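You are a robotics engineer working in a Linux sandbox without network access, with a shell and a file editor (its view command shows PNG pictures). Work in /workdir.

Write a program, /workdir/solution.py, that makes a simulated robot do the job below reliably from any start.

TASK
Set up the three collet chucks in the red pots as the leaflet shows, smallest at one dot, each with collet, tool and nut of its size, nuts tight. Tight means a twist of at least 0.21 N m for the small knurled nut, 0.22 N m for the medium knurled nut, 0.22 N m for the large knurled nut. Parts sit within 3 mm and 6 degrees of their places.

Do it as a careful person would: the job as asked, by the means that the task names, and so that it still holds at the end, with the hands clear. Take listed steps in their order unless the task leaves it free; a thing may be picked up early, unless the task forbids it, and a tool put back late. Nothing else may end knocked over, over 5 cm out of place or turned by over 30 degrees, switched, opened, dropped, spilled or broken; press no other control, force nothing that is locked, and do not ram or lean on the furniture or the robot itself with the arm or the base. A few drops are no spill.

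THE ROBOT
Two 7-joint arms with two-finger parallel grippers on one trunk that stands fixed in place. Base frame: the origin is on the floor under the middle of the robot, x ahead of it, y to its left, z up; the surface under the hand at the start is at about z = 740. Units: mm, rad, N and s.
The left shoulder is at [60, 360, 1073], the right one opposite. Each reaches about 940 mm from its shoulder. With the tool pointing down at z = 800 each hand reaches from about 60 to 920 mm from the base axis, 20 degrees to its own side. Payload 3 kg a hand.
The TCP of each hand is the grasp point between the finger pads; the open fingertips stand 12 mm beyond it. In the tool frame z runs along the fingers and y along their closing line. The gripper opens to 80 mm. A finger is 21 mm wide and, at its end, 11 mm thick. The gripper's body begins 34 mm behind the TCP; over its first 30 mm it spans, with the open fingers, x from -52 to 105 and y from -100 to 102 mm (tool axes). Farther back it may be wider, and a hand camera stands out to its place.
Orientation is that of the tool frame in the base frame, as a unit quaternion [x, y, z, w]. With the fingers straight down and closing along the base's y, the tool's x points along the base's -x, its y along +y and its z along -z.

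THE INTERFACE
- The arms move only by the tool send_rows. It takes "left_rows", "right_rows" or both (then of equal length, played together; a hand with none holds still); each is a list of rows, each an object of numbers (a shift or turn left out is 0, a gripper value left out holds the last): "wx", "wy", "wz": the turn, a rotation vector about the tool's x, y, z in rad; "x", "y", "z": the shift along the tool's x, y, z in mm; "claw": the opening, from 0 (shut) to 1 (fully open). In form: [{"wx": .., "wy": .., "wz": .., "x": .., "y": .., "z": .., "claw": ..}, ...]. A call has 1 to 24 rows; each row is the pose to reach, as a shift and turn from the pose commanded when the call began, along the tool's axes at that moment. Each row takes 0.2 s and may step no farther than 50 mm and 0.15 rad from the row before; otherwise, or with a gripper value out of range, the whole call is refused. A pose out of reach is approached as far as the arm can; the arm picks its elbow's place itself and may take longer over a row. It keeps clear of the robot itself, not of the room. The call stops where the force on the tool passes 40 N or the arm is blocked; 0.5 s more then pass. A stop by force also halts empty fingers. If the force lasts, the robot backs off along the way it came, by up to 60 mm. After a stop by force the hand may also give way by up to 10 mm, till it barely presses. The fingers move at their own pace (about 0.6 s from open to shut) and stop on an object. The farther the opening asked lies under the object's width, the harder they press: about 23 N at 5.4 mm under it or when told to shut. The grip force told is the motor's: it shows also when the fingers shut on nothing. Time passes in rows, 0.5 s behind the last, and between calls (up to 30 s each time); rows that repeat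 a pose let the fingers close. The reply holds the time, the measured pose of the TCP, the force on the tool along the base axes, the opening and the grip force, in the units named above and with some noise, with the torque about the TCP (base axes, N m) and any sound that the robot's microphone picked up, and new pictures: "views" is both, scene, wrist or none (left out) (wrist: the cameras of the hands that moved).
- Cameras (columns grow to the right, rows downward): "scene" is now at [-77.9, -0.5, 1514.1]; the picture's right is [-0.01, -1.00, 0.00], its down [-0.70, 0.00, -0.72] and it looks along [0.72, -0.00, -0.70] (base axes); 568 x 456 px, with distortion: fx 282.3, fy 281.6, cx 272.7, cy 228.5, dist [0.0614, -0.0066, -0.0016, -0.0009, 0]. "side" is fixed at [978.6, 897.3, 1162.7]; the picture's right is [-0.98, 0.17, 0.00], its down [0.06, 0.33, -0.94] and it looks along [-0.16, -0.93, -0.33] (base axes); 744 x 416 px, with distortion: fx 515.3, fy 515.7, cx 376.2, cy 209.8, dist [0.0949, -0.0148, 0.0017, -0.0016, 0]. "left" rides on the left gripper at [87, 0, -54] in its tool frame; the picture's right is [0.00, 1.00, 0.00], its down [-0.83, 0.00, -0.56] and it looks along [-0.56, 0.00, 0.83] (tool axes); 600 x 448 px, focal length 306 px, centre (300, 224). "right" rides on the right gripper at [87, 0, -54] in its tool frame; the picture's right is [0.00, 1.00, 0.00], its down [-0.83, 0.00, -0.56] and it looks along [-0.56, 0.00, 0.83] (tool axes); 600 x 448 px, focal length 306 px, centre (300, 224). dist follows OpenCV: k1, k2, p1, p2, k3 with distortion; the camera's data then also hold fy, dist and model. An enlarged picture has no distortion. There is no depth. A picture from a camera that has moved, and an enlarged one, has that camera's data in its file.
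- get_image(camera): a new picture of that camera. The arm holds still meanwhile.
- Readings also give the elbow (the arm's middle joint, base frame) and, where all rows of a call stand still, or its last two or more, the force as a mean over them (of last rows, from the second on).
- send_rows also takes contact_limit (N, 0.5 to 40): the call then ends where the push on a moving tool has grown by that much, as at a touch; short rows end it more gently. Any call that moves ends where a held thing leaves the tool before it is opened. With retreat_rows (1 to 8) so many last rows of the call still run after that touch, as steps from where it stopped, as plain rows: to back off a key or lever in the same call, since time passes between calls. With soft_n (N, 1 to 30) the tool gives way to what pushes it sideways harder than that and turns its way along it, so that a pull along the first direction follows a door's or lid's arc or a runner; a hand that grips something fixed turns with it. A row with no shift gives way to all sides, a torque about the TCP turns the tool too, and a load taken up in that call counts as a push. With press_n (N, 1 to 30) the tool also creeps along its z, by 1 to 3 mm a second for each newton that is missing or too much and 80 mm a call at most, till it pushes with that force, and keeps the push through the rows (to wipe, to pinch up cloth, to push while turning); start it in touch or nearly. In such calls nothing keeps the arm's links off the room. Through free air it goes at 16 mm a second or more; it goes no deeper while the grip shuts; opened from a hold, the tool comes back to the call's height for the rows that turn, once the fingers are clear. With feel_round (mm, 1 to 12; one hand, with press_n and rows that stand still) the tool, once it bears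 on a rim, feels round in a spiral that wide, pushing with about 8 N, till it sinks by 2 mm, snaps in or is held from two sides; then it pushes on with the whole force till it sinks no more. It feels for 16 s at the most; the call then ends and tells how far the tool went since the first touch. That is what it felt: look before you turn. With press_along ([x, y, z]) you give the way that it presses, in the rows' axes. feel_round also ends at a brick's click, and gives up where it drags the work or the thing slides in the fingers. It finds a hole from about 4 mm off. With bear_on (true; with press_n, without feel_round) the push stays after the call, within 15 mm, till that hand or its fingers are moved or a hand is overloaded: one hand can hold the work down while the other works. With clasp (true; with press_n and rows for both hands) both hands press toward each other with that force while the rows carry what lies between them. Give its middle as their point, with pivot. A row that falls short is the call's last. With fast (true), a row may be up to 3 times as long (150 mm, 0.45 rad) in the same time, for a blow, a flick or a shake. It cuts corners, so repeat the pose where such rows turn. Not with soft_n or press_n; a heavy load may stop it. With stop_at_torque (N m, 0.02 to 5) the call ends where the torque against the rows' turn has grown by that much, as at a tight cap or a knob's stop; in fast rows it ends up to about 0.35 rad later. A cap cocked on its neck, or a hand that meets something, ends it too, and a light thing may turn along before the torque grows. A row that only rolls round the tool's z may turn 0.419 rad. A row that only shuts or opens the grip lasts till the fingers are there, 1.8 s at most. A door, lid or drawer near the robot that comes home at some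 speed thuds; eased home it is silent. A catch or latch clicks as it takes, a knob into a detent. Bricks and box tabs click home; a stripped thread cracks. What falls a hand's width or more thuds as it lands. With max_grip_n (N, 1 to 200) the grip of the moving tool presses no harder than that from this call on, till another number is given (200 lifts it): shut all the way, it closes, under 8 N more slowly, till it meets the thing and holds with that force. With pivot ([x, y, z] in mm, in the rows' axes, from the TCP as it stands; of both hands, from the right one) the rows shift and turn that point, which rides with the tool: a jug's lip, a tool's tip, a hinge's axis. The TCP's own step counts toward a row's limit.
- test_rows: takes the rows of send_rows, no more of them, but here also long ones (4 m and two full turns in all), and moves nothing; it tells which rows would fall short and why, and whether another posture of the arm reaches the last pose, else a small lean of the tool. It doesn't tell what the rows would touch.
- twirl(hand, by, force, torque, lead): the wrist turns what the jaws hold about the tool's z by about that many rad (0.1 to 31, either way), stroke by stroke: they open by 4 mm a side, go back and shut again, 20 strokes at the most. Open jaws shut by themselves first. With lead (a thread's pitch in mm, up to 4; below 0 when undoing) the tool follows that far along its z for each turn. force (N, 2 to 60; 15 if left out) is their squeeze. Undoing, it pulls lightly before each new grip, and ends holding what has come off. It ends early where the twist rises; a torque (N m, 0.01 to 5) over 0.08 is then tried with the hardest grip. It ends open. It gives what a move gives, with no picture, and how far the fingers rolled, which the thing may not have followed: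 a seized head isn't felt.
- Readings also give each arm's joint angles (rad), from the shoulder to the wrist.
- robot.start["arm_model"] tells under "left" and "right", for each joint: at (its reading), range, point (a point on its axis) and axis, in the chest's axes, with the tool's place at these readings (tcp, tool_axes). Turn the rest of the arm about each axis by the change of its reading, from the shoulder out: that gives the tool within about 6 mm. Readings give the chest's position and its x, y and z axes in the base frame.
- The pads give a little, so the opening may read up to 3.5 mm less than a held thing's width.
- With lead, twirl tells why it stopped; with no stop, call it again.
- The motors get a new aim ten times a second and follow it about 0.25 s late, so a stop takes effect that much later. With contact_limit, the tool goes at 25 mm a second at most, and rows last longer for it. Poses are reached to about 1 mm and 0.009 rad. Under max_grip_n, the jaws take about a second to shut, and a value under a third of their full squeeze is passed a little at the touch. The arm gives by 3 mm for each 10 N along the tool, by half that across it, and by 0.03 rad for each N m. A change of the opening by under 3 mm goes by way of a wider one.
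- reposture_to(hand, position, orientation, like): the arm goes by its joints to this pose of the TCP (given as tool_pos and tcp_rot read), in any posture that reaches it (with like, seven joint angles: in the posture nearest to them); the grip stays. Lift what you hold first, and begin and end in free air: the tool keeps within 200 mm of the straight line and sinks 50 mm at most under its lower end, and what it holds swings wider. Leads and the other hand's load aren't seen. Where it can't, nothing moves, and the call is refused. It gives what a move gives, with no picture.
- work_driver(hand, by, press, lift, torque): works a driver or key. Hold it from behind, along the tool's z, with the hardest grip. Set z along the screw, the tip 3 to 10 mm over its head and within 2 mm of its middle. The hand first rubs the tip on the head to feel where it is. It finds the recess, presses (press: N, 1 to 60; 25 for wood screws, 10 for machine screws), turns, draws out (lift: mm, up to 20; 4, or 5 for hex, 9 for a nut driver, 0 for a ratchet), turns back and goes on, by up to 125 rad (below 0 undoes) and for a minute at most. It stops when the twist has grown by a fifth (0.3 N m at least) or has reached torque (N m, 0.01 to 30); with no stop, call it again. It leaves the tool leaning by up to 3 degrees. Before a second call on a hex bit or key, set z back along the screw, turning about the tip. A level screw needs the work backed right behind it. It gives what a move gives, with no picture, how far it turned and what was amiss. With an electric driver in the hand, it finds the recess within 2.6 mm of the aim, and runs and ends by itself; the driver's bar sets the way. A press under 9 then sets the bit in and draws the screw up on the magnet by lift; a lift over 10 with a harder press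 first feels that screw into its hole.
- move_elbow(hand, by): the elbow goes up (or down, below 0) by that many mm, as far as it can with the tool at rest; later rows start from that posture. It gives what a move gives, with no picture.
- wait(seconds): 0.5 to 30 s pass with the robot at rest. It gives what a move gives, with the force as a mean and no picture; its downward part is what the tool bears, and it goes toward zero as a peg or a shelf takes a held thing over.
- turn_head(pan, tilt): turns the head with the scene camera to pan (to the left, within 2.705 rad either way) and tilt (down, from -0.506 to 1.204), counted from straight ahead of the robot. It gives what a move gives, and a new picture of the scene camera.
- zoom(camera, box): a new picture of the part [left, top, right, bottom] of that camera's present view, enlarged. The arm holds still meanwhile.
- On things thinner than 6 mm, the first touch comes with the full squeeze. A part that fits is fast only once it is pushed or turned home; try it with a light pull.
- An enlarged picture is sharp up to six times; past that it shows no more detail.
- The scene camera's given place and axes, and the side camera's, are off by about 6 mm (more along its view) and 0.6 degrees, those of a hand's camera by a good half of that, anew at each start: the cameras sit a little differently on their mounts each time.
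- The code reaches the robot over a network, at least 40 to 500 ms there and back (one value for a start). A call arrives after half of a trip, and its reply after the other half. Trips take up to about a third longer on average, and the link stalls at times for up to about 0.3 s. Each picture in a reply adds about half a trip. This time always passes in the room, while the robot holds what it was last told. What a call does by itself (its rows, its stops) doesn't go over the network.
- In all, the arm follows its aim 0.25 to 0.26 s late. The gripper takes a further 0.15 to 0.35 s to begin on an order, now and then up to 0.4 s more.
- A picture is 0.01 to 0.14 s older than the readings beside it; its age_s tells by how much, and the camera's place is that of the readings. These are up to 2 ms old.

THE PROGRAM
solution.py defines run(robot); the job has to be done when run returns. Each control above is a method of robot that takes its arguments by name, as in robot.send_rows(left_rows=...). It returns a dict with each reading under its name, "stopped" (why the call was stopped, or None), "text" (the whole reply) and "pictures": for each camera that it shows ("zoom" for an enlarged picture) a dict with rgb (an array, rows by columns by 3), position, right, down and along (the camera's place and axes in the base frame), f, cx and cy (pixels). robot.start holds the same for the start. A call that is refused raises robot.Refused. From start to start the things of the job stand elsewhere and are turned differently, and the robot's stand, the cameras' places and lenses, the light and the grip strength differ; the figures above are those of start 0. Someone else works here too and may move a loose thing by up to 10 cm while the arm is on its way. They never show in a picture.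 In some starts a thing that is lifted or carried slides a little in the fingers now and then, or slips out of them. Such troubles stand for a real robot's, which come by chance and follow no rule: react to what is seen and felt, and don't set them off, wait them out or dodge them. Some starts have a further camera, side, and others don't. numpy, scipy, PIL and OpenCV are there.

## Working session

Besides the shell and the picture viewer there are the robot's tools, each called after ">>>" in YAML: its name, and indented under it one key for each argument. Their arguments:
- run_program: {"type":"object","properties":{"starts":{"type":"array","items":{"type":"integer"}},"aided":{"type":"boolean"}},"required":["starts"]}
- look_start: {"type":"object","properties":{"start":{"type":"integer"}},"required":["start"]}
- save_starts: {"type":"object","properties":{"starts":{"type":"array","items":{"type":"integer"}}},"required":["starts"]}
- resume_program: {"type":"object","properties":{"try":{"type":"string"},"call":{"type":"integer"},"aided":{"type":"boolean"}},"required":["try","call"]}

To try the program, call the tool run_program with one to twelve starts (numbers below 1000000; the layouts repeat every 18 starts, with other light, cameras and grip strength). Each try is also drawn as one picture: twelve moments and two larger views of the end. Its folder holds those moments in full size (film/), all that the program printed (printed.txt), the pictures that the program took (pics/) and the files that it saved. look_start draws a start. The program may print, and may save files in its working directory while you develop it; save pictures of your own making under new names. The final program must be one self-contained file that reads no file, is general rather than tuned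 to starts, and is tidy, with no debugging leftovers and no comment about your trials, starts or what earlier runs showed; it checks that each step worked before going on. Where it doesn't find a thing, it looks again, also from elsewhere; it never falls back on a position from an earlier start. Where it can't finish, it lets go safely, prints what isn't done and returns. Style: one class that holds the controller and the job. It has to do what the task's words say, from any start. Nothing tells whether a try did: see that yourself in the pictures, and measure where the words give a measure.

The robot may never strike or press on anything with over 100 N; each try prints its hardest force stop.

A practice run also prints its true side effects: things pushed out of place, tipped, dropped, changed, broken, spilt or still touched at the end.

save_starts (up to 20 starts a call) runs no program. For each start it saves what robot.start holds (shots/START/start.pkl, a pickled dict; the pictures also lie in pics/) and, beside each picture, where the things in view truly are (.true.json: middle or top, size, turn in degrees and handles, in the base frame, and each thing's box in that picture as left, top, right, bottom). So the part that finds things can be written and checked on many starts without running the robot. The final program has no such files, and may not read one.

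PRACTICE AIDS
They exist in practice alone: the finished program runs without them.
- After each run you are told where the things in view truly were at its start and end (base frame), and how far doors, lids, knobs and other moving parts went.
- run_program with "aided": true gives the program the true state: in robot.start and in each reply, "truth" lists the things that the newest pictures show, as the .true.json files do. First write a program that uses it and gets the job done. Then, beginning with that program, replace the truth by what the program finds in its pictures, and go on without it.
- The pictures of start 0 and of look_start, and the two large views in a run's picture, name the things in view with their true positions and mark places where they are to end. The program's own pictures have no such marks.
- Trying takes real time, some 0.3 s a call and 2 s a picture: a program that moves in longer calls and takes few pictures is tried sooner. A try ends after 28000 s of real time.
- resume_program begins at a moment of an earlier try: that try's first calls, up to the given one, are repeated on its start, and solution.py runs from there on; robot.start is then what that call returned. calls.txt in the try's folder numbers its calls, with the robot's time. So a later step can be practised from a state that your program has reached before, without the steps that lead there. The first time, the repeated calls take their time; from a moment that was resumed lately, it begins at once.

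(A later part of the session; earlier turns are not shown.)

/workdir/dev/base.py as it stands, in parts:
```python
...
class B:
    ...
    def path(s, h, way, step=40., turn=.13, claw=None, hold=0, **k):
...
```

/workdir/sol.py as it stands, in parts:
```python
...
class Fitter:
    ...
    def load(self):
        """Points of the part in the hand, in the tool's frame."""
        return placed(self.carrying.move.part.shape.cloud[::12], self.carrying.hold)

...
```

```bash
cd /workdir; cat src/f_plan.py; cat src/z_debug.py
```

```text
    # ---------------------------------------------------------------- choosing grasps

    def seat(self, part):
        """The pose in which a part is to be let go: on the axis of the part or pot that takes it."""
        place = self.pots[part.size]
        if part.kind != 'chuck':
            below = self.parts['collet' if part.kind == 'tool' else 'chuck', part.size]
            place = (below.pose.foot + below.pose.axis * below.shape.length)[:2]
        return Record(foot=np.r_[place, TABLE + SEAT_TOP[part.kind] - part.shape.length], axis=UP,
                      slots=self.row + np.pi / 2 if part.kind == 'chuck' else None)

    def options(self, part, pose, leeway=None, keyed=False, dodges=DODGES[:1]):
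        """The ways to hold a part at a pose, as lists of (cost, stance, gap), by the hold that they make.

        The hand may stay higher by leeway; without one, by as much as leaves the part between the pads.
        A keyed hold also fixes where the chuck's slots are in the hand.
        """
        tilt, azimuth = np.arccos(np.clip(pose.axis[2], -1, 1)), np.arctan2(pose.axis[1], pose.axis[0])
        if np.sin(tilt) < .12:
            ways = [(i % 12 if keyed else None, yaw + (pose.slots if keyed else 0), np.pi * (tilt > 1), 0, 0)
                    for i, yaw in enumerate(YAWS)]
        else:
            ways = [(None, *way, *dodge) for way in ((azimuth, tilt), (azimuth + np.pi, -tilt)) for dodge in dodges]
        found = {}
        for hand, (number, (height, width, least, most)) in itertools.product(HANDS, enumerate(part.grips)):
            holds = [(slant, key, yaw, wrap(np.radians(slant) + tipped), *dodge) for key, yaw, tipped, *dodge in ways
                     for slant in range(-175, 181, 5) if least <= abs(slant) <= most]
            holds = [hold for hold in holds if -.9 < hold[3] < 1.25]
            if not holds:
                continue
            yaw, lean, roll, skew = np.array([hold[2:] for hold in holds]).T
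            axes = turn(skew[:, None] * UP) @ turn(roll[:, None] * pose.axis) @ attitude(np.c_[yaw, lean, 0 * yaw])
            stances = np.c_[pose.foot + pose.axis * height - PAD_AHEAD * axes[..., 2], angles_of(axes)]
            costs = self.strain(hand, stances) + 2 * abs(lean) + 5 * abs(roll) + 8 * abs(skew) + .4 * number
            gaps = (width + 8 + 24 * abs(np.sin(roll)) + 18 * abs(np.sin(skew))) / np.cos(roll) / np.cos(skew)
            limit = np.full(len(holds), leeway) if leeway else (
                PAD_HALF * np.cos(lean) + FINGER_HALF * abs(np.sin(lean)) - 2.5 if np.sin(tilt) > .5 else
                np.full(len(holds), 2. + 6 * number))
            usable = np.flatnonzero(np.isfinite(costs))
            if len(usable):
                rise = np.maximum(-self.headroom(hand, stances[usable], gaps[usable], CLOSE), 0)
                stances[usable, 2] += rise
                costs[usable] += .2 * rise + 1.2
                usable = usable[rise <= limit[usable]]
            if len(usable):
                roomy = usable[self.headroom(hand, stances[usable], gaps[usable] + 8, ROOMY) > -.01]
                costs[roomy] -= 1.2
                gaps[roomy] += 8
            for i in usable:
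                found.setdefault((hand, number, *holds[i][:2]), []).append((costs[i], stances[i], gaps[i]))
        return found

    def spans(self):
        """Maps of the distance from each shoulder."""
        return np.array([np.hypot(*self.local(Record(at=SHOULDER[:2] * (1, side), yaw=0))) for side in (1, -1)])

    def openness(self, height):
        """Maps of the distance from all that is over a height, and of how good a place is for gripping."""
        room = cv2.distanceTransform((self.bench & (self.layers[0] <= height)).astype(np.uint8), cv2.DIST_L2, 5) * CELL
        return room, np.minimum(room, 110) - .25 * np.maximum(self.spans().max(0) - 640, 0)

    def clearings(self):
        """Free places on the table, well away from everything and in reach of both arms if possible."""
        room, worth = self.openness(0)
        worth, places = (worth + 100) * (room > 45), []
        for _ in range(3):
            places.append(CORNER + CELL * np.array(cv2.minMaxLoc(worth)[3]))
            worth[np.hypot(*self.local(Record(at=places[-1], yaw=0))) < 110] = 0
        return places

    def layovers(self, part):
        """Poses on the table from which a part can be gripped anew, each with the ways to put it so and to take it."""
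        lying, stops, leans = self.lying_tilt(part), [], (0, -.3, .3) if part.kind == 'nut' else (0, -.3, .3, .45)
        for place in self.clearings():
            rests = [[(lying + extra, azimuth) for extra in leans] for azimuth in YAWS[::2]]
            if part.kind in ('collet', 'nut'):
                rests.append([(0, 0)])
            for rest in rests:
                poses = [self.rest_pose(part, place, 0, *way) for way in rest]
                puts = [(pose, self.options(part, pose, 6.), 4 * abs(way[0] - rest[0][0]))
                        for pose, way in zip(poses, rest)]
                stops.append(Record(puts=puts, takes=self.options(part, poses[0]), onward=np.inf))
        return stops

    @staticmethod
    def cheapest(takes, puts):
        """The least cost of a move by one of some holds to one of some targets."""
        return min((min(way[0] for way in takes[hold]) + min(way[0] for way in ways[hold]) + extra
                    for _, ways, extra in puts for hold in ways if hold in takes), default=np.inf)

    def plan(self, part, takes=None):
        """The next move of a part: straight to its seat if that is easy, else by way of the table.

        takes is given for a part that is already in the hand. Gives None if there is no such move.
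        """
        seat, keyed = self.seat(part), part.kind == 'chuck' and part.pose.slots is not None
        if not takes:
            self.chart(part, (False, True, True))
            takes = self.options(part, part.pose, dodges=DODGES)
            takes.update(self.options(part, part.pose, keyed=True) if keyed else {})
            takes = {hold: [(cost + self.mistrust(part, hold[0], stance), stance, gap) for cost, stance, gap in ways]
                     for hold, ways in takes.items()}
        self.chart(part, (False, False, False))
        finals = [(seat, self.options(part, seat, EARLY[part.kind], seat.slots is not None), 0)]
        if part.kind == 'chuck' and not (keyed and self.at_pot(part)):
            on_keys = Record(foot=seat.foot + UP * KEY_HEIGHT, axis=UP)
            finals.append((on_keys, self.options(part, on_keys, EARLY[part.kind]), MOVE_COST))
        puts = finals
        if self.cheapest(takes, finals) > MOVE_COST + 3:
            stops = self.layovers(part)
            for _ in range(2):
                for stop in stops:
                    stop.onward = self.cheapest(stop.takes, puts) + MOVE_COST
                puts = finals + [(pose, ways, extra + stop.onward) for stop in stops if np.isfinite(stop.onward)
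                                 for pose, ways, extra in stop.puts]
        moves = []
        for target, ways, extra in puts:
            for hold in ways.keys() & takes.keys():
                yaw, idle = self.stance(hold[0])[3], .5 * self.parked(hold[0])
                moves += [Record(part=part, hand=hold[0], key=hold, grip=part.grips[hold[1]], target=target,
                                 take=take, put=put, open=opening, release=release,
                                 cost=first + second + extra + idle + .1 * (abs(take[3] - yaw) + abs(put[3] - take[3])))
                          for first, take, opening in takes[hold] for second, put, release in ways[hold]]
        refused = []
        for move in sorted(moves, key=lambda move: move.cost):
            if len(refused) < 25 and not any(move.hand == other.hand and abs(move.take - other.take).max() < 1 and
                                             abs(move.put - other.put).max() < .3 for other in refused):
                if self.reachable(move.hand, move.take, move.put + RISE * 50, move.put):
                    return move
                refused.append(move)
        return None

    def pinches(self, part, hand):
        """All ways to pinch a part in a tight place: askew, by its top, or by its ends."""
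        self.chart(part, (False, True, True))
        axis, cloud = part.pose.axis, placed(part.shape.cloud[::len(part.shape.cloud) // 1500 + 1], part.pose)
        ways = np.array(list(itertools.product(YAWS + np.arctan2(axis[1], axis[0]), np.linspace(-.8, 1.15, 14),
                                               (-.3, -.15, 0, .15, .3), (-.4, -.2, 0, .2, .4), (-6, -3, 0, 3, 6))))
        angles, along, aside, axes = ways[:, :3], ways[:, 3], ways[:, 4], attitude(ways[:, :3])
        skew = np.arcsin(abs(axes[..., 1] @ axis) * .999)
        by_ends = (skew > 1.28) & (along == 0)
        pads = self.middle(part) + np.outer(along, axis) * part.shape.length + aside[:, None] * axes[..., 0]
        stances = np.c_[pads - PAD_AHEAD * axes[..., 2], angles]
        reach = np.max([abs(((part.pose.foot + axis * z - pads) * axes[..., 1]).sum(1)) + r * np.cos(skew)
                        for r, z in part.shape.skin], 0)
        gaps = 6 + 2 * np.minimum(reach, (part.shape.radius + (abs(aside) + 11) * np.sin(skew)) / np.cos(skew))
        costs = self.strain(hand, stances) + abs(ways[:, 1:]) @ (1, 3, 3, .1) + 4 * np.sin(2 * skew)
        usable = np.flatnonzero(np.isfinite(costs) & (gaps < 80) & (by_ends | (skew < .85)))
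        stances[usable, 2] += np.maximum(-self.headroom(hand, stances[usable], gaps[usable], TIGHT), 0)
        found = []
        for i in usable:
            x, y, z = ((cloud - stances[i, :3]) @ axes[i]).T
            band = abs(x) < PAD_HALF - 2
            caught = band & (abs(z - PAD_AHEAD) < PAD_HALF - 2)
            if caught.any() and z.min() > -30:
                # The pads must meet the part where its sides are steep, or they squeeze it out.
                firmness = min(y[caught].max(), -y[caught].min()) / abs(y[band & (abs(z - z[caught].max()) < 6)]).max()
                if firmness > (.98 if by_ends[i] else .8):
                    found.append(Record(part=part, hand=hand, take=stances[i], open=gaps[i],
                                        cost=costs[i] + 15 * (1 - firmness) + self.mistrust(part, hand, stances[i])))
        return found

    def strokes(self, part, rolls, least_gain):
        """Strokes, drawn by lot, that gain a part some room: their starts, their ways and their costs."""
        middle, worth = self.middle(part), self.openness(PLATE[2] + 5)[1]
        limits = ((0, -.2, 0, -8, 14), (7, .2, 0, 7, 36)) if rolls else ((0, -.5, -1, 14, 0), (7, .5, 1, 50, 60))
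        azimuth, along, aside, behind, beyond = self.lots.uniform(*limits, (30000, 5)).T
        pushes = heading(azimuth)
        starts = (middle + np.outer(along, part.pose.axis) * part.shape.length - behind[:, None] * pushes +
                  aside[:, None] * part.shape.radius * np.cross(UP, pushes))
        gains = worth[self.cells(middle + (beyond[:, None] + FINGER_HALF) * pushes)] - worth[self.cells(middle)]
        lengthwise = abs(pushes @ part.pose.axis)
        costs = 10 - np.minimum(gains, 60) / 15 + (4 * lengthwise - .2 * behind if rolls else abs(aside))
        useful = (gains > least_gain) & (lengthwise < (.6 if rolls else 1))
        return starts[useful], ((behind + beyond)[:, None] * pushes)[useful], costs[useful]

    def nudges(self, part, hand, rolls, least_gain):
        """Ways to move a part with the shut fingers: set down beside it they push it, on top of it they roll it."""
        self.chart(part, (False, False, False))
        span = np.sort(placed(part.shape.cloud, part.pose)[:, 2])[[0, -1]]
        top, height = span[1] + max(TABLE - span[0], 0), span[1] - span[0]
        level, sink = (top + 4, height) if rolls else (top - .35 * height, 0)
        starts, ways, costs = self.strokes(part, rolls, least_gain)
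        path = starts[:, None] + np.linspace(0, 1, 7)[:, None] * ways[:, None]
        free = np.flatnonzero(self.height_near(0, 8, path).max(1) < level + 4)
        if top > TABLE + 60 or not len(free) or rolls and abs(part.pose.axis[2]) > .5:
            return []
        free, angles = np.resize(free, 30000), self.lots.uniform((0, -1, -.5), (2 * np.pi, 1.2, .5), (30000, 3))
        axes, ways = attitude(angles), ways[free]
        tips = np.c_[starts[free, :2], level + abs(axes[:, 2, :2]) @ (FINGER_HALF, FINGER[0][0][1])]
        stances = np.c_[tips - FINGER_AHEAD * axes[..., 2], angles]
        costs = costs[free] + self.strain(hand, stances)
        costs += rolls * 6 * np.linalg.norm((axes[..., 2] + .25 * unit(ways))[:, :2], axis=1)
        usable, room = np.flatnonzero(np.isfinite(costs)), np.full(len(costs), .1 if rolls else 12.)

        def headroom(share, margins):
            shifts = share * (ways[usable] - UP * sink * share)
            return self.headroom(hand, stances[usable] + shifts @ np.eye(3, 6), 0., margins)

        for share in (.25, 1, .5, .75, 0):
            if not share:
                self.chart(part)
            room[usable] = np.minimum(room[usable], headroom(share, TIGHT))
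            usable = usable[room[usable] > 0]
        if not rolls:
            overlap = room[usable] - np.min([headroom(share, ((0, 0),) * 3) for share in np.linspace(.2, 1, 9)], 0)
            costs[usable] -= 2 * overlap / height
            usable = usable[overlap > .55 * height]
        return [Record(part=part, hand=hand, take=stances[i] - RISE * room[i], open=0., stroke=ways[i], rolls=rolls,
                       cost=costs[i] + self.mistrust(part, hand, stances[i])) for i in usable]

    def plan_escape(self, part):
        """A move that only gets a part out into the open, the way up that it is: by a pinch or by a nudge."""
        moves = [move for hand in HANDS for move in self.pinches(part, hand)]
        for good_enough, least_gain in ((5, 3), (25, -30)):
            if min((move.cost for move in moves), default=np.inf) > good_enough:
                moves += [move for hand, rolls in itertools.product(HANDS, (False, True))
                          for move in self.nudges(part, hand, rolls, least_gain)]
        self.chart(part, (False, False, False))
        middle, spins = self.middle(part), np.repeat(wrap(YAWS[::2]), 3)
        height = middle[2] + TABLE - placed(part.shape.cloud, part.pose)[:, 2].min()
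        places, turns = np.c_[np.tile(self.clearings(), (12, 1)), np.full(36, height)], turn(spins[:, None] * UP)
        for move in sorted(moves, key=lambda move: move.cost)[:20]:
            take, move.release = move.take, move.open + 6
            if not move.open:
                if self.reachable(move.hand, take):
                    return move
                continue
            puts = np.c_[places + turns @ (take[:3] - middle), take[3] + spins, np.tile(take[4:], (36, 1))]
            rise = np.maximum(-self.headroom(move.hand, puts, move.release, CLOSE), 0)
            puts[:, 2] += rise
            costs = self.strain(move.hand, puts) + .3 * abs(spins) + .3 * rise
            best = costs.argmin()
            if costs[best] < 9 and self.reachable(move.hand, take, puts[best]):
                move.put, move.target = puts[best], Record(foot=places[best] + turns[best] @ (part.pose.foot - middle),
                                                           axis=turns[best] @ part.pose.axis)
                return move
        raise Trouble(f'no way was found to grip the {part.name}')

    @staticmethod
    def mistrust(part, hand, stance):
        """The extra cost of a grasp that is like those which have gone wrong."""
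        return sum(.6 + 2 * (np.linalg.norm(stance[3:] - move.take[3:]) < .4)
                   for move in part.failed if move.hand == hand)

    def at_pot(self, part, pose=None):
        return np.linalg.norm(self.middle(part, pose)[:2] - self.pots[part.size]) < 8



# ======================================================================= DEBUG (dev only)
import pickle, time, traceback
NAMES={'chuck':['small collet chuck','medium collet chuck','large collet chuck'],'collet':[s+' gold collet' for s in SIZES],'tool':['black twist drill','silver edge finder','grey spot drill'],'nut':[s+' knurled nut' for s in SIZES]}
np.set_printoptions(linewidth=200,suppress=True,precision=2)
LIMIT=4200; TIGHTEN=(0,1,2); DROP={}; FAILCAL=0; LAST='nut'; PLACE=0; PERCH={'tool':1,'nut':2}
class Dbg(Fitter):
    n=0; truth={}; t=0; k=0; calls=None; dropped=()
    def log(s,*a): print(f'[{s.n} {s.t:.0f}s]',*a,flush=True)
    def call(s,name,**a):
        if s.t>LIMIT: raise RuntimeError('time limit')
        s.calls=s.calls or open('log.txt','w',1)
        if s.armed is not None and name=='send_rows' and 'contact_limit' not in a:
            h=[k for k in a if k.endswith('_rows')][0]
            if s.armed<len(a[h]):
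                for row in a[h][s.armed:]: row['claw']=min(s.state[h[:-5]+'_finger_gap']/80+.12,1)
                a[h]=a[h][:s.armed+3]; s.armed=None; s.call(name,**a); s.log('DROP at',s.stance(h[:-5])); s.grip(h[:-5],0); raise Trouble('dropped for practice')
            s.armed-=len(a[h])
        r=super().call(name,**a); s.n+=1; s.t=r.get('time_s',s.t)
        if r.get('truth'): s.truth={**s.truth,**{t['name']:t for t in r['truth']}}
        h=a.get('hand') or ([k for k in a if k.endswith('_rows')] or ['     '])[0][:-5]
        if name=='test_rows':
            if 'fall short' in r['text']: s.log('TEST',r['text'][:100])
        elif h:
            print(s.n,f'{s.t:.0f}',name,h,len(a.get(h+'_rows',())),a.get('contact_limit',''),s.stance(h),r[h+'_contact_force'],r[h+'_finger_gap'],r[h+'_grip_force'],r[h+'_joint angles'],r[h+'_elbow'],r['stopped'] or '',*[l for l in r['text'].split('\n') if 'sound' in l or 'heard' in l],file=s.calls)
            if 'stop_at_torque' in a: s.log('  stroke',a['stop_at_torque'],bool(r['stopped']),r[h+'_moment'][2],s.truth and [s.truth[n]['yaw'] for n in NAMES['nut']])
            elif name=='twirl' or 'feel_round' in a or r['stopped'] and 'as much as was asked' not in r['stopped'] and 'amount asked' not in r['stopped']:
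                s.log('  ',name,str(r['stopped'])[:100],r[h+'_tool_pos'],r[h+'_contact_force'],r[h+'_finger_gap'],r['text'].split('rolled')[-1][:24].replace('\n',' ')*(name=='twirl'))
        return r
    def follow(s,hand,*corners,**o):
        r=super().follow(hand,*corners,**o); e=s.stance(hand)-corners[-1]
        if not r and (abs(e[:3]).max()>4 or abs(e[3:]).max()>.04): s.log('SHORT',hand,corners[-1],e,s.state[hand+'_joint angles'])
        return r
    def err(s,part,pose):
        t=s.truth.get(NAMES[part.kind][part.size]); c=pose.foot+pose.axis*part.shape.length/2
        o=f'{c.round()} t{np.degrees(np.arccos(np.clip(pose.axis[2],-1,1))):.0f} m{getattr(pose,"match",0):.2f}'
        if t: o+=f' E{(c-t["centre"]).round(1)} tt{t["tilt"]}'
        if getattr(pose,'slots',None) is not None: o+=f' sl {np.degrees(pose.slots):.0f}'+(f'/{(t["yaw"]+90)%180:.0f}' if t else '')
        return o
    def dump(s,tag,**d):
        s.k+=1
        d.update(mount=s.mount,pots=s.pots,holes=s.holes,row=s.row,truth=s.truth,heights=s.heights.astype(np.float16),poses={k:p.pose for k,p in s.parts.items()},
                 firsts={k:p.first for k,p in s.parts.items()},done={k:p.done for k,p in s.parts.items()},state={k:v for k,v in s.state.items() if k.startswith(tuple(HANDS))},spotlist=[dict(vars(p),shape=None) for p in s.spots])
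        import gzip; pickle.dump(d,gzip.open(f'd{s.n:04d}_{tag}.pkl.gz','wb',1))
    def view(s,hand,picture,gap=80.,shrink=1.):
        v=super().view(hand,picture,gap,shrink); v.picture,v.gap=picture,gap; return v
    def pics(s,shots): return [(v[0].hand,{k:x for k,x in v[0].picture.items()},v[0].gap) for v in shots]
    def refine_mounts(s,views):
        if len(views)==12: return super().refine_mounts(views)
        s.dump('calib',views=s.pics([[v] for v in views]),weight=s.mount_weight,ground=s.ground,bench=s.bench,leaflet=s.leaflet)
        super().refine_mounts(views)
    def find_spots(s,v):
        super().find_spots(v)
        if SURVEY_HEIGHTS.index(s.survey_height)<FAILCAL: raise Trouble('practice failure')
    def read_dots(s,v):
        super().read_dots(v); s.log('dots',s.pots.ravel())
    def shoot(s,*a):
        s.shot=super().shoot(*a); return s.shot
    def mark_changes(s,v):
        s.dump('survey',views=s.pics([[x] for x in v])); super().mark_changes(v)
    def try_spots(s,kind,spots):
        s.log('spots',kind,' '.join(f'({p.place[0]:.0f},{p.place[1]:.0f}){getattr(p.pose,"merit",0):.0f}' for p in spots),'| true',[s.truth[n]['centre'] for n in NAMES[kind] if n in s.truth]); super().try_spots(kind,spots)
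    def inspect(s,spot,parts,lengthwise=None):
        t=time.process_time(); shots,poses=super().inspect(spot,parts,lengthwise)
        s.dump('insp',spot=spot,keys=[(p.kind,p.size) for p in parts],shots=s.pics(shots),fits=poses,lengthwise=lengthwise)
        if len(parts)>1 or not poses[0]: s.log('insp',parts[0].kind,spot.round(),' '.join(f'{p.size}:{q.match:.2f}/{q.merit:.0f}' for p,q in zip(parts,poses) if q),f'cpu {time.process_time()-t:.1f}')
        return shots,poses
    def accept(s,part,pose,shots):
        super().accept(part,pose,shots); s.log(' =',part.name,s.err(part,pose))
    def plan(s,part,takes=None,**o):
        t=time.process_time(); m=super().plan(part,takes,**o)
        if not m: return s.log('NOPLAN',part.name)
        s.log('REPLAN' if takes else 'TIGHTPLAN' if o else 'PLAN',part.name,m.hand,m.key[1:],m.take,m.put,round(m.open),round(m.release),f'cost {m.cost:.1f} cpu {time.process_time()-t:.1f}'); return m
    def pinch(s,move):
        try: gap=super().pinch(move)
        except Trouble:
            s.dump('last',key=(move.part.kind,move.part.size),shots=s.pics([s.shot])); raise
        s.log(' took',s.state[move.hand+'_finger_gap'],s.state[move.hand+'_grip_force'],'N'); return gap
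    def fit_hold(s,shot,part,pose,pads,closing,swings):
        seen=super().fit_hold(shot,part,pose,pads,closing,swings)
        s.dump('hold',key=(part.kind,part.size),shots=s.pics([shot]),fits=[pose,seen],tool=s.tool(shot[0].hand),pads=pads,swings=swings)
        s.log(' hold',s.err(part,pose),'| seen',s.err(part,seen)); return seen
    def let_go(s,m):
        s.log(' let go',s.stance(m.hand)); super().let_go(m)
    def wring(s,*a):
        n=s.n; r=super().wring(*a); s.log('  wring',r,(s.n-n)//4,'strokes'); return r
    def tighten(s,part):
        def ang(): return s.truth[NAMES['nut'][part.size]]['yaw']-s.truth[NAMES['chuck'][part.size]]['yaw'] if s.truth else 0
        if part.size in TIGHTEN:
            if not hasattr(part,'y0'): part.y0=ang()
            super().tighten(part); s.log('TIGHT',part.name,'phi',wrap(part.y0-ang(),360))
        else: part.done=True
    armed=None
    def insert(s,part,hand):
        if part.kind in PERCH and s.dropped.count(part.name)<PERCH[part.kind]:
            s.dropped+=(part.name,); d=ENTRY[part.kind](part.size); off=np.random.uniform(*{'chuck':(1,8),'collet':(1,5),'nut':(4.5,6.5),'tool':(.5,1.8)}[part.kind])*heading(np.random.uniform(0,7))
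            s.go(hand,s.aim()+RISE*(d+np.random.uniform(8,20))+np.r_[off,0,0,0]); s.grip(hand,s.state[hand+'_finger_gap']+14); s.go(hand,s.stance(hand)+RISE*45); s.grip(hand,0)
            s.call('get_image',camera='scene'); t=s.truth[NAMES[part.kind][part.size]]; s.log('PERCH',part.name,off.round(1),t['centre'],t['tilt'])
            raise Trouble('dropped for practice')
        return super().insert(part,hand)
    def carry(s,move):
        if move.part.kind in DROP and s.dropped.count(move.part.name)<DROP[move.part.kind] and s.at_pot(move.part,move.target):
            s.dropped+=(move.part.name,); s.armed=np.random.randint(6,20)
        try: return super().carry(move)
        finally: s.armed=None
    def plan_escape(s,part):
        t=time.process_time(); m=super().plan_escape(part); s.log('ESCAPE' if m.open else 'NUDGE',part.name,m.hand,m.take,getattr(m,'stroke',''),getattr(m,'rolls',''),getattr(m,'put',''),round(m.open),f'cost {m.cost:.1f}',f'cpu {time.process_time()-t:.1f}'); return m
    goal=None
    def seat(s,part): return s.goal or super().seat(part)
    def place_trials(s):
        along,across=heading(s.row),heading(s.row+np.pi/2)
        for sp in s.spots:
            if sp.kind in ('chuck','collet') and sp.pose.merit>0:
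                P=placed(sp.shape.cloud,sp.pose); np.maximum.at(s.ground,s.cells(P),(P[:,2]-TABLE).astype(np.float32))
        s.search(s.parts['tool',0])
        for part in [s.parts['tool',i] for i in np.random.permutation(3)]:
            for k in ('chuck','collet'):
                for i in range(3): s.parts[k,i].pose=None
            try:
                for _ in range(12):
                    side=np.sign(across[0]); way=np.random.choice([-1,1]); u=np.random.uniform(-80,80)
                    foot=np.r_[s.pots[1],TABLE+1]+across*side*(PLATE[1]/2+part.shape.radius+2.5)+along*(u-33*way)
                    s.goal=Record(foot=foot,axis=unit(UP+.4*way*along-.04*side*across),slots=None)
                    m=Fitter.plan(s,part)
                    if m and m.target is s.goal: break
                else: raise Trouble('no plan')
                s.take(m); s.carry(m); s.goal=None; s.grip(m.hand,m.release); s.carrying=None; part.pose=None; part.failed=[]
                s.go(m.hand,s.stance(m.hand)+RISE*90); s.park(m.hand); s.call('get_image',camera='scene')
                for k in ('chuck','collet'):
                    for i in range(3): s.parts[k,i].pose=s.seat(s.parts[k,i]); s.parts[k,i].done=True
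                s.try_spots('tool',[s.spot('tool',np.array(s.truth[NAMES['tool'][part.size]]['centre'][:2]),0)])
            except FAULTS as t:
                s.log('placing failed',t); s.goal=None; s.recover(); part.done=True; continue
            for k in range(9):
                try:
                    if not part.pose:
                        if s.truth[NAMES['tool'][part.size]]['centre'][2]<700: break
                        s.try_spots('tool',[s.spot('tool',np.array(s.truth[NAMES['tool'][part.size]]['centre'][:2]),0)])
                    elif part.doubtful: s.look_again(part)
                    else:
                        s.log('off plate',(abs((s.middle(part)[:2]-s.pots[1])@across[:2])-PLATE[1]/2).round(1),'skew',np.degrees(np.arcsin(part.pose.axis@across)).round())
                        if Fitter.plan(s,part): s.log('FREED',part.name); break
                        s.dislodge(part)
                except FAULTS as t:
                    print(t,'; again'); part.doubtful=True; s.recover()
            part.done=True
        raise Trouble('trials over')
    def set_up(s,kind):
        if PLACE: return s.place_trials()
        if KINDS.index(kind)>KINDS.index(LAST): return
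        for p in s.parts.values():
            if p.kind==kind and getattr(s,'bad',{}).get(p.size):
                p.done=True; p.pose=Record(foot=np.array(s.truth[NAMES[kind][p.size]]['centre'])-UP*p.shape.length/2,axis=UP,match=.5,merit=999)
        try: super().set_up(kind)
        except Trouble:
            if not DROP and not PERCH: raise
            s.bad=getattr(s,'bad',{})
            for p in s.parts.values():
                if p.kind==kind and not p.done: s.log('FAILED',p.name,s.truth[NAMES[kind][p.size]]['centre'],s.truth[NAMES[kind][p.size]]['tilt']); s.bad[p.size]=p.done=True
def run(robot):
    d=Dbg(robot)
    try: d.run()
    except Exception as e: print(traceback.format_exc() if 'time limit' not in str(e) else 'TIME')
    print(' '*2100); import resource; print('END',resource.getrusage(0).ru_maxrss>>10,'MB',d.n,d.t,''.join('+' if p.done else '-' for p in d.parts.values()))
```

```bash
cd /workdir; ls runs/045_start143/pics | grep png | tr '\n' ' ' | fold -w 200; cat runs/045_start143/pics/$(ls runs/045_start143/pics | grep json | sed -n 40p)
```

```text
000_left.png 000_right.png 000_scene.png 000_side.png 010_left.png 015_left.png 020_left.png 026_left.png 031_left.png 036_left.png 043_right.png 048_right.png 053_right.png 060_right.png 065_right.pn
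g 069_right.png 077_zoom.png 084_zoom.png 090_zoom.png 097_zoom.png 1004_zoom.png 1009_zoom.png 1014_zoom.png 1019_zoom.png 1024_left.png 1028_left.png 1032_left.png 1037_left.png 1042_left.png 1046_l
eft.png 1053_right.png 1057_right.png 105_zoom.png 1062_right.png 1067_right.png 1072_right.png 1076_right.png 1083_zoom.png 1089_zoom.png 1095_zoom.png 1101_zoom.png 1106_zoom.png 1111_zoom.png 1116_
zoom.png 1123_zoom.png 1128_zoom.png 1134_zoom.png 1139_zoom.png 1145_zoom.png 114_zoom.png 1150_zoom.png 1156_zoom.png 1161_left.png 1165_left.png 1169_left.png 1174_left.png 1178_left.png 1183_left.
png 1190_right.png 1194_right.png 1198_right.png 1203_right.png 1207_right.png 1211_right.png 1218_zoom.png 121_zoom.png 1224_zoom.png 1230_zoom.png 1236_zoom.png 1243_zoom.png 1255_zoom.png 1261_zoom
.png 1266_zoom.png 1273_zoom.png 1277_left.png 1281_left.png 1285_left.png 128_zoom.png 1290_left.png 1294_left.png 1298_left.png 1305_right.png 1310_right.png 1314_right.png 1319_right.png 1324_right
.png 1328_right.png 1335_zoom.png 133_zoom.png 1342_zoom.png 1348_zoom.png 1354_zoom.png 1359_zoom.png 1365_zoom.png 1370_zoom.png 1376_zoom.png 1382_zoom.png 1388_zoom.png 1393_zoom.png 1398_zoom.png
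 140_zoom.png 146_zoom.png 151_zoom.png 157_zoom.png 164_zoom.png 172_zoom.png 180_zoom.png 184_zoom.png 199_zoom.png 204_zoom.png 213_zoom.png 221_zoom.png 228_zoom.png 235_zoom.png 241_zoom.png 247_
zoom.png 252_left.png 256_left.png 260_left.png 266_left.png 270_left.png 274_left.png 281_right.png 285_right.png 289_right.png 295_right.png 299_right.png 303_right.png 308_zoom.png 316_zoom.png 324
_zoom.png 335_zoom.png 342_zoom.png 350_zoom.png 360_zoom.png 368_zoom.png 374_zoom.png 384_zoom.png 390_zoom.png 397_zoom.png 407_zoom.png 413_zoom.png 422_zoom.png 432_zoom.png 439_zoom.png 445_zoom
.png 463_zoom.png 470_zoom.png 478_zoom.png 485_zoom.png 490_zoom.png 493_zoom.png 507_zoom.png 513_zoom.png 518_zoom.png 534_zoom.png 540_zoom.png 547_zoom.png 554_zoom.png 558_zoom.png 561_zoom.png 
569_zoom.png 577_zoom.png 589_zoom.png 595_zoom.png 601_zoom.png 608_zoom.png 612_left.png 616_left.png 620_left.png 625_left.png 629_left.png 633_left.png 640_right.png 644_right.png 648_right.png 65
3_right.png 657_right.png 661_right.png 668_zoom.png 676_zoom.png 682_zoom.png 688_zoom.png 693_zoom.png 699_zoom.png 704_zoom.png 710_zoom.png 716_zoom.png 722_zoom.png 727_zoom.png 732_zoom.png 737_
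zoom.png 743_zoom.png 748_left.png 752_left.png 757_left.png 762_left.png 766_left.png 770_left.png 777_right.png 781_right.png 785_right.png 790_right.png 795_right.png 799_right.png 807_zoom.png 813
_zoom.png 819_zoom.png 825_zoom.png 830_zoom.png 836_zoom.png 841_zoom.png 848_zoom.png 853_zoom.png 860_zoom.png 865_zoom.png 872_zoom.png 877_zoom.png 882_zoom.png 887_left.png 891_left.png 896_left
.png 901_left.png 905_left.png 909_left.png 916_right.png 920_right.png 924_right.png 929_right.png 934_right.png 938_right.png 946_zoom.png 953_zoom.png 958_zoom.png 964_zoom.png 969_zoom.png 974_zoo
m.png 979_zoom.png 985_zoom.png 990_zoom.png 997_zoom.png {"position": [476.1, 403.5, 943.6], "right": [-0.2533, -0.9674, -0.0035], "down": [-0.6376, 0.1641, 0.7526], "along": [-0.7275, 0.1928, -0.6585], "f": 536.6, "cx": 301.8, "cy": 305.6, "age_s": 0.021}
```

```bash
cd /workdir; cat > tmp/sheet143.py <<'E'
import sys,json,glob,os
from PIL import Image,ImageDraw
d=sys.argv[1]; a,b=int(sys.argv[2]),int(sys.argv[3])
fs=sorted([f for f in glob.glob(d+'/pics/*_zoom.png') if a<=int(os.path.basename(f).split('_')[0])<=b],key=lambda f:int(os.path.basename(f).split('_')[0]))
W,H,C=250,187,6
im=Image.new('RGB',(W*C,H*((len(fs)+C-1)//C)))
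for i,f in enumerate(fs):
    t=Image.open(f).convert('RGB').resize((W,H)); j=json.load(open(f[:-4]+'.json'))
    ImageDraw.Draw(t).text((2,2),os.path.basename(f)[:-9]+' '+str([round(x) for x in j['position']]),fill=(255,255,0))
    im.paste(t,(i%C*W,i//C*H))
im.save('tmp/a.png')
E
python3 tmp/sheet143.py runs/045_start143 384 700
```

```text
(no output)
```

View /workdir/tmp/a.png

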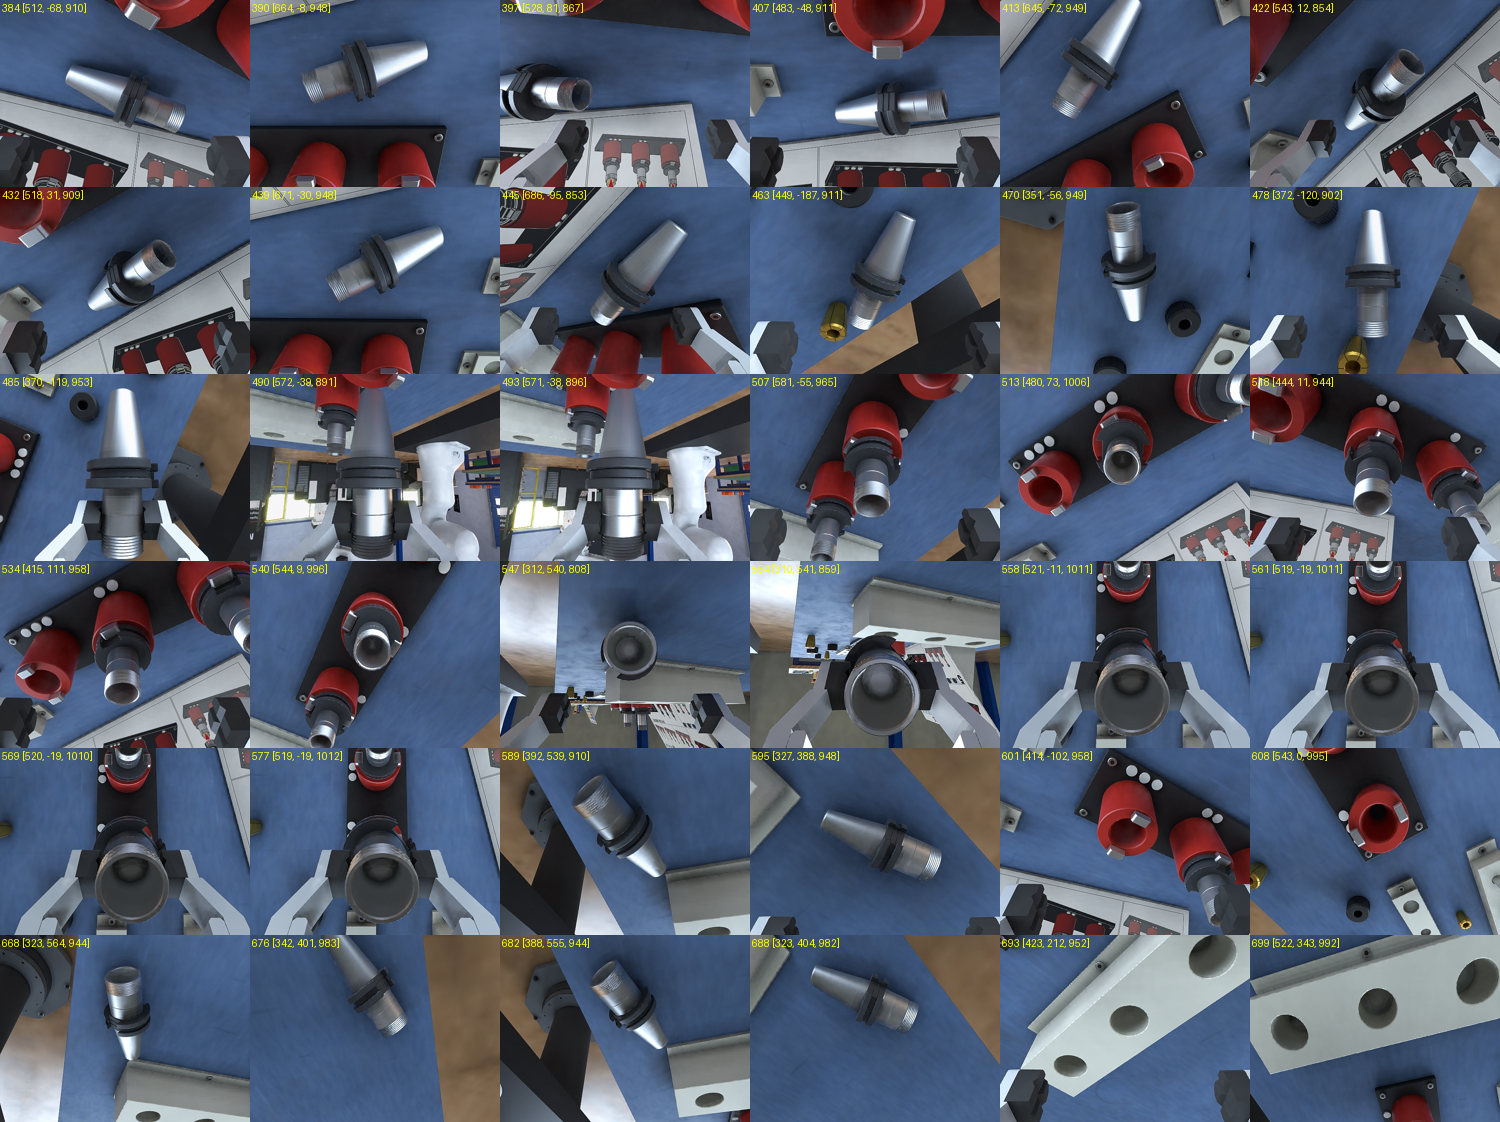

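```bash
cd /workdir; sed -i "s/^LIMIT=.*/LIMIT=1300; TIGHTEN=(0,1,2); DROP={}; FAILCAL=0; LAST='chuck'; PLACE=0; PERCH={}/" src/z_debug.py; ./build.sh dbg; cat build.sh; cat dev/lib.py; sed -n 520,600p runs/045_start143/calls.txt | tr '\n' ';'
```

```text
#!/bin/sh
cd /workdir; cat src/[a-y]_*.py > sol.py
if [ "$1" = dbg ]; then cat sol.py src/z_debug.py > solution.py; fi
if [ "$1" = final ]; then cp sol.py solution.py; fi
import sys,glob,gzip,pickle,time,types,numpy as np,cv2
sys.path.insert(0,'/workdir'); sys.path.insert(0,'/workdir/dev')
import sol
from sol import *
np.set_printoptions(linewidth=200,suppress=True,precision=2)
NAMES={'chuck':['small collet chuck','medium collet chuck','large collet chuck'],'collet':[s+' gold collet' for s in SIZES],'tool':['black twist drill','silver edge finder','grey spot drill'],'nut':[s+' knurled nut' for s in SIZES]}
def ld(f): return pickle.load(gzip.open(f))
def new():
    return Fitter(types.SimpleNamespace(start={}))
def calib(run):
    d=ld(glob.glob(f'/workdir/runs/{run}/d*_calib.pkl.gz')[0]); F=new()
    F.mount,F.mount_weight=d['mount'],d['weight']
    for k in ('pots','holes','row','ground','bench','leaflet'): setattr(F,k,d[k])
    F.chart()
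    return F,[F.view(*v) for v in d['views']],d
def stages(F,h,p,gap,spot):
    depth=(spot-np.array(p['position']))@np.array(p['along'])
    return [F.view(h,p,gap,max(p['f']/depth/q,1)) for q in (.8,1.6,3.4)]
def crop(F,view,shape,pose,half=None,size=320,edges=False,pts=None):
    c=pose.foot+pose.axis*shape.length/2; eye,ax=view.eye,view.axes
    half=half or shape.length*.5+shape.radius*.7
    h=view.f*half/((c-eye)@ax[:,2]); u=F.project(view,c); k=size/(2*h)
    M=np.array([[k,0,size/2-k*u[0]],[0,k,size/2-k*u[1]]])
    src=view.rgb[...,::-1] if not edges else cv2.cvtColor((np.hypot(view.edges[...,0],view.edges[...,1])*255).clip(0,255).astype(np.uint8),cv2.COLOR_GRAY2BGR)
    im=cv2.warpAffine(np.ascontiguousarray(src),M,(size,size),flags=cv2.INTER_CUBIC)
    if not edges: im=(255*(im/255.)**.7).astype(np.uint8)
    if pts is not False:
        P=F.outline(view,shape,pose)[0] if pts is None else pts
        for q in F.project(view,P)*k+M[:,2]: cv2.circle(im,(int(q[0]*8),int(q[1]*8)),7,(0,255,0) if not edges else (0,0,255),-1,cv2.LINE_AA,3)
    return im
def sheet(ims,cols,f='/workdir/tmp/a.png'):
    ims=list(ims)
    while len(ims)%cols: ims.append(0*ims[0])
    cv2.imwrite(f,np.vstack([np.hstack(ims[i:i+cols]) for i in range(0,len(ims),cols)]))
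def ringmap(F,items,rs,zs,shape=None):
    """items: (view,pose). mean edge support of circles (r,z): far half and near half"""
    out=np.zeros((2,len(zs),len(rs))); cnt=np.zeros(2)
    for v,pose in items:
        s=v.eye-pose.foot; t=unit(s-(s@pose.axis)*pose.axis); n=np.cross(pose.axis,t)
        for half,angs in enumerate((np.radians(np.linspace(80,280,30)),np.radians(np.linspace(-80,80,24)))):
            rad=np.cos(angs)[:,None]*t+np.sin(angs)[:,None]*n; tan=np.cross(pose.axis,rad)
            P=pose.foot+zs[:,None,None,None]*pose.axis+rs[None,:,None,None]*rad
            u=F.project(v,P); d=unit(F.project(v,P+.1*tan)-u); f=F.sample(v.edges,u.reshape(len(zs),-1,2)).reshape(*u.shape[:3],3)
            out[half]+=(f[...,0]*(d[...,1]**2-d[...,0]**2)-f[...,1]*2*d[...,0]*d[...,1]).mean(2); cnt[half]+=1
    return out/cnt[:,None,None]
def ringpeaks(M,rs,zs,least=.2):
    for nm,m in zip(('far','near'),M):
        m=m.astype(np.float32); i,j=np.nonzero((m>=cv2.dilate(m,np.ones((13,7))))&(m>least)); o=np.argsort(-zs[i])
        print('  ',nm,' '.join(f'({rs[b]:.1f},{zs[a]:.1f}){m[a,b]*100:.0f}' for a,b in zip(i[o],j[o])))
def cases(pattern):
    for run in sorted(glob.glob('/workdir/runs/'+pattern)):
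        c=ld(glob.glob(run+'/d*_calib.pkl.gz')[0])
        for f in sorted(glob.glob(run+'/d*_insp.pkl.gz')):
            d=ld(f); F=new(); F.mount=d['mount']
            for k in ('ground','bench','leaflet'): setattr(F,k,c[k])
            for k in ('pots','holes','row'): setattr(F,k,d[k])
            for k,p in d['poses'].items(): F.parts[k].pose=p
            d['name']=f[14:-12]; yield F,d
def getstages(F,d): return list(zip(*[stages(F,*s,d['spot']) for s in d['shots']]))
import os
def recal(run):
    F,V,d=calib(run); F.refine_mounts(V); F.read_dots(V[12:]); pickle.dump((F.mount,F.pots,F.row),open(f'/workdir/tmp/m_{run}.pkl','wb')); return F
_cases=cases
def cases(pattern):
    for F,d in _cases(pattern):
        f=f'/workdir/tmp/m_{d["name"].split("/")[0]}.pkl'
        if os.path.exists(f): F.mount,F.pots,F.row=pickle.load(open(f,'rb'))
        yield F,d
def holds(pattern):
    for run in sorted(glob.glob('/workdir/runs/'+pattern)):
        for f in sorted(glob.glob(run+'/d*_hold.pkl.gz')):
            d=ld(f); F=new(); F.mount=d['mount']; F.heights=d['heights'].astype(np.float32); d['name']=f[14:-12]
            part=F.parts[d['key']]; p=d['fits'][0]
            yield F,d,part,stages(F,*d['shots'][0],p.foot+p.axis*part.shape.length/2)
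def scene(run,n=-1):
    """Fitter restored from the n-th insp dump (or the last one at/before call n if n>40)."""
    c=ld(glob.glob(f'/workdir/runs/{run}/d*_calib.pkl.gz')[0]); fs=sorted(glob.glob(f'/workdir/runs/{run}/d*_insp.pkl.gz'))
    f=[f for f in fs if int(f.split('/d')[-1][:4])<=n][-1] if n>40 else fs[n]
    d=ld(f); F=new(); F.mount=d['mount']; F.state=d['state']
    for k in ('ground','bench','leaflet'): setattr(F,k,c[k])
    for k in ('pots','holes','row'): setattr(F,k,d[k])
    for k,p in d['poses'].items(): F.parts[k].pose=p; F.parts[k].first=d['firsts'][k]; F.parts[k].done=d['done'][k]
    F.spots=[Record(**dict(s,shape=F.parts[s['kind'],1].shape)) for s in d['spotlist']]
    F.reachable=lambda *a:True; F.chart(); return F,d
def hmap(F,c,half=160,k=1.5):
    x,y=np.meshgrid(np.arange(-half,half,1/k),np.arange(-half,half,1/k))
    h=F.layers[0][F.cells(np.dstack([c[0]-y,c[1]-x]))]
    return cv2.applyColorMap((np.sqrt(h/270)*255).clip(0,255).astype(np.uint8),cv2.COLORMAP_TURBO)
def scatter(x,y,c=None,name='',w=380,h=300):
    im=np.full((h,w,3),255,np.uint8); x0,x1,y0,y1=x.min(),x.max(),y.min(),y.max()
    for i in range(len(x)): cv2.circle(im,(int(30+(x[i]-x0)/(x1-x0)*(w-40)),int(h-20-(y[i]-y0)/(y1-y0)*(h-40))),1,(255,0,0) if c is None or c[i]>0 else (0,0,255),-1)
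    cv2.putText(im,f'{name} x {x0:.2f}..{x1:.2f} y {y0:.2f}..{y1:.2f}',(4,12),0,.4,(0,0,0)); 
    if y0<0<y1: yy=int(h-20+y0/(y1-y0)*(h-40)); cv2.line(im,(0,yy),(w,yy),(0,160,0))
    return im
_tc={}
def table_colour(run):
    if run not in _tc:
        d=ld(glob.glob(f'/workdir/runs/{run}/d*_calib.pkl.gz')[0]); F=new()
        for k in (0,6): F.view(*d['views'][k])
        _tc[run]=F.table_colour
    return dict(_tc[run])
_cases2,_holds=cases,holds
def cases(pattern):
    for F,d in _cases2(pattern):
        F.table_colour=table_colour(d['name'].split('/')[0]); yield F,d
def holds(pattern):
    for run in sorted(glob.glob('/workdir/runs/'+pattern)):
        for f in sorted(glob.glob(run+'/d*_hold.pkl.gz')):
            d=ld(f); F=new(); F.mount=d['mount']; F.heights=d['heights'].astype(np.float32); d['name']=f[14:-12]
            part=F.parts[d['key']]; p=d['fits'][0]; F.table_colour=table_colour(run.split('/')[-1])
            yield F,d,part,stages(F,*d['shots'][0],p.foot+p.axis*part.shape.length/2)
520 960.2 s send_rows;521 961.1 s send_rows;522 962.8 s send_rows;523 964.1 s send_rows;524 965.3 s wait;525 965.5 s zoom;526 966.6 s send_rows;527 968.4 s send_rows;528 969.6 s send_rows;529 973.9 s send_rows;530 976.9 s send_rows;531 978.2 s send_rows;532 979.7 s send_rows;533 979.9 s test_rows;534 982.2 s send_rows;535 983.1 s send_rows;536 984.3 s wait;537 984.5 s zoom;538 984.9 s test_rows;539 988.0 s send_rows;540 991.3 s send_rows;541 992.2 s send_rows;542 993.4 s wait;543 993.5 s zoom;544 996.1 s test_rows;545 999.7 s send_rows;546 1000.6 s send_rows;547 1001.8 s wait;548 1002.0 s zoom;549 1002.4 s test_rows;550 1005.6 s send_rows;551 1008.8 s send_rows;552 1010.3 s move_elbow;553 1011.2 s send_rows;554 1012.4 s wait;555 1012.5 s zoom;556 1019.3 s send_rows;557 1020.2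 s send_rows;558 1021.4 s wait;559 1021.5 s get_image;560 1023.9 s send_rows;561 1024.8 s send_rows;562 1026.0 s wait;563 1026.1 s get_image;564 1029.0 s send_rows;565 1029.9 s send_rows;566 1031.1 s wait;567 1031.3 s get_image;568 1034.5 s send_rows;569 1037.8 s send_rows;570 1038.7 s send_rows;571 1039.9 s wait;572 1040.1 s get_image;573 1043.4 s send_rows;574 1044.3 s send_rows;575 1045.5 s wait;576 1045.7 s get_image;577 1048.3 s send_rows;578 1049.2 s send_rows;579 1050.3 s wait;580 1050.5 s get_image;581 1053.5 s send_rows;582 1056.6 s send_rows;583 1058.5 s send_rows;584 1059.4 s send_rows;585 1060.5 s wait;586 1060.7 s get_image;587 1063.3 s send_rows;588 1064.2 s send_rows;589 1065.3 s wait;590 1065.5 s get_image;591 1068.3 s send_rows;592 1069.2 s send_rows;593 1070.4 s wait;594 1070.5 s get_image;595 1073.9 s send_rows;596 1077.2 s send_rows;597 1078.1 s send_rows;598 1079.2 s wait;599 1079.4 s get_image;600 1083.0 s send_rows;
```

>>> run_program:
  starts: [143]
  aided: true

```text
start 143: the program ran to its end; ended at 498 s after 333 calls; force stops 0; side effects: none; picture: runs/046_start143/film.png
truly, at the start (base frame, mm): small collet chuck middle [359.0, 119.0, 791.0], turned -119.0 degrees; small gold collet middle [558.0, -230.0, 754.0], turned -54.0 degrees; black twist drill middle [610.0, -286.0, 778.0], turned -90.0 degrees; medium collet chuck middle [634.0, 183.0, 762.0], turned 137.0 degrees; medium gold collet middle [444.0, -312.0, 756.0], turned -11.0 degrees; silver edge finder middle [610.0, -174.0, 780.0], turned -50.0 degrees; large collet chuck middle [363.0, 416.0, 762.0], turned -173.0 degrees; large gold collet middle [350.0, -27.0, 757.0], turned -157.0 degrees; grey spot drill middle [610.0, -230.0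, 781.0], turned -10.0 degrees; small knurled nut middle [420.0, -416.0, 751.0], turned 1.0 degrees; medium knurled nut middle [432.0, -141.0, 751.0], turned 168.0 degrees; large knurled nut middle [376.0, -235.0, 751.0], turned -66.0 degrees; leaflet middle [773.0, -42.0, 873.0], turned -79.0 degrees
truly, at the end (base frame, mm): small collet chuck middle [520.0, 140.0, 805.0], turned -90.0 degrees; small gold collet middle [558.0, -230.0, 754.0], turned -54.0 degrees; black twist drill middle [610.0, -286.0, 778.0], turned -90.0 degrees; medium collet chuck middle [521.0, 50.0, 805.0], turned 90.0 degrees; medium gold collet middle [444.0, -312.0, 756.0], turned -11.0 degrees; silver edge finder middle [610.0, -174.0, 780.0], turned -50.0 degrees; large collet chuck middle [520.0, -40.0, 805.0], turned 90.0 degrees; large gold collet middle [350.0, -27.0, 757.0], turned -157.0 degrees; grey spot drill middle [610.0, -230.0, 781.0], turned -10.0 degrees; small knurled nut middle [420.0, -416.0, 751.0], turned 1.0 degrees; medium knurled nut middle [432.0, -141.0, 751.0], turned 168.0 degrees; large knurled nut middle [376.0, -235.0, 751.0], turned -66.0 degrees
 [519.99 -40.02 842.25  -0.    -0.     0.  ] 48 48 cost 0.4 cpu 1.3
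[313 470s]  took 32.0 33.0 N
[317 475s]  let go [519.4  -40.5  843.1   -0.01   0.    -0.  ]
[330 490s]  = large chuck [520. -40. 805.] t0 m0.41 E[-0.3 -0.3 -0.1] tt0 sl -1/0
Not done: small collet, medium collet, large collet, small tool, medium tool, large tool, small nut, medium nut, large nut
                                                                                                                                                                                                                                                                                                                                                                                                                                                                                                                                                                                                                                                                                                                                                                                                                                                                                                                                                                                                                                                                                                                                                                                                                                                                                                                                                                                                                                                                                                                                                                                                                                                                                                                                                                                                                                                                                                                                                                                                                                                                                                                                                                                    
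END 408 MB 333 498.1 +++---------
```

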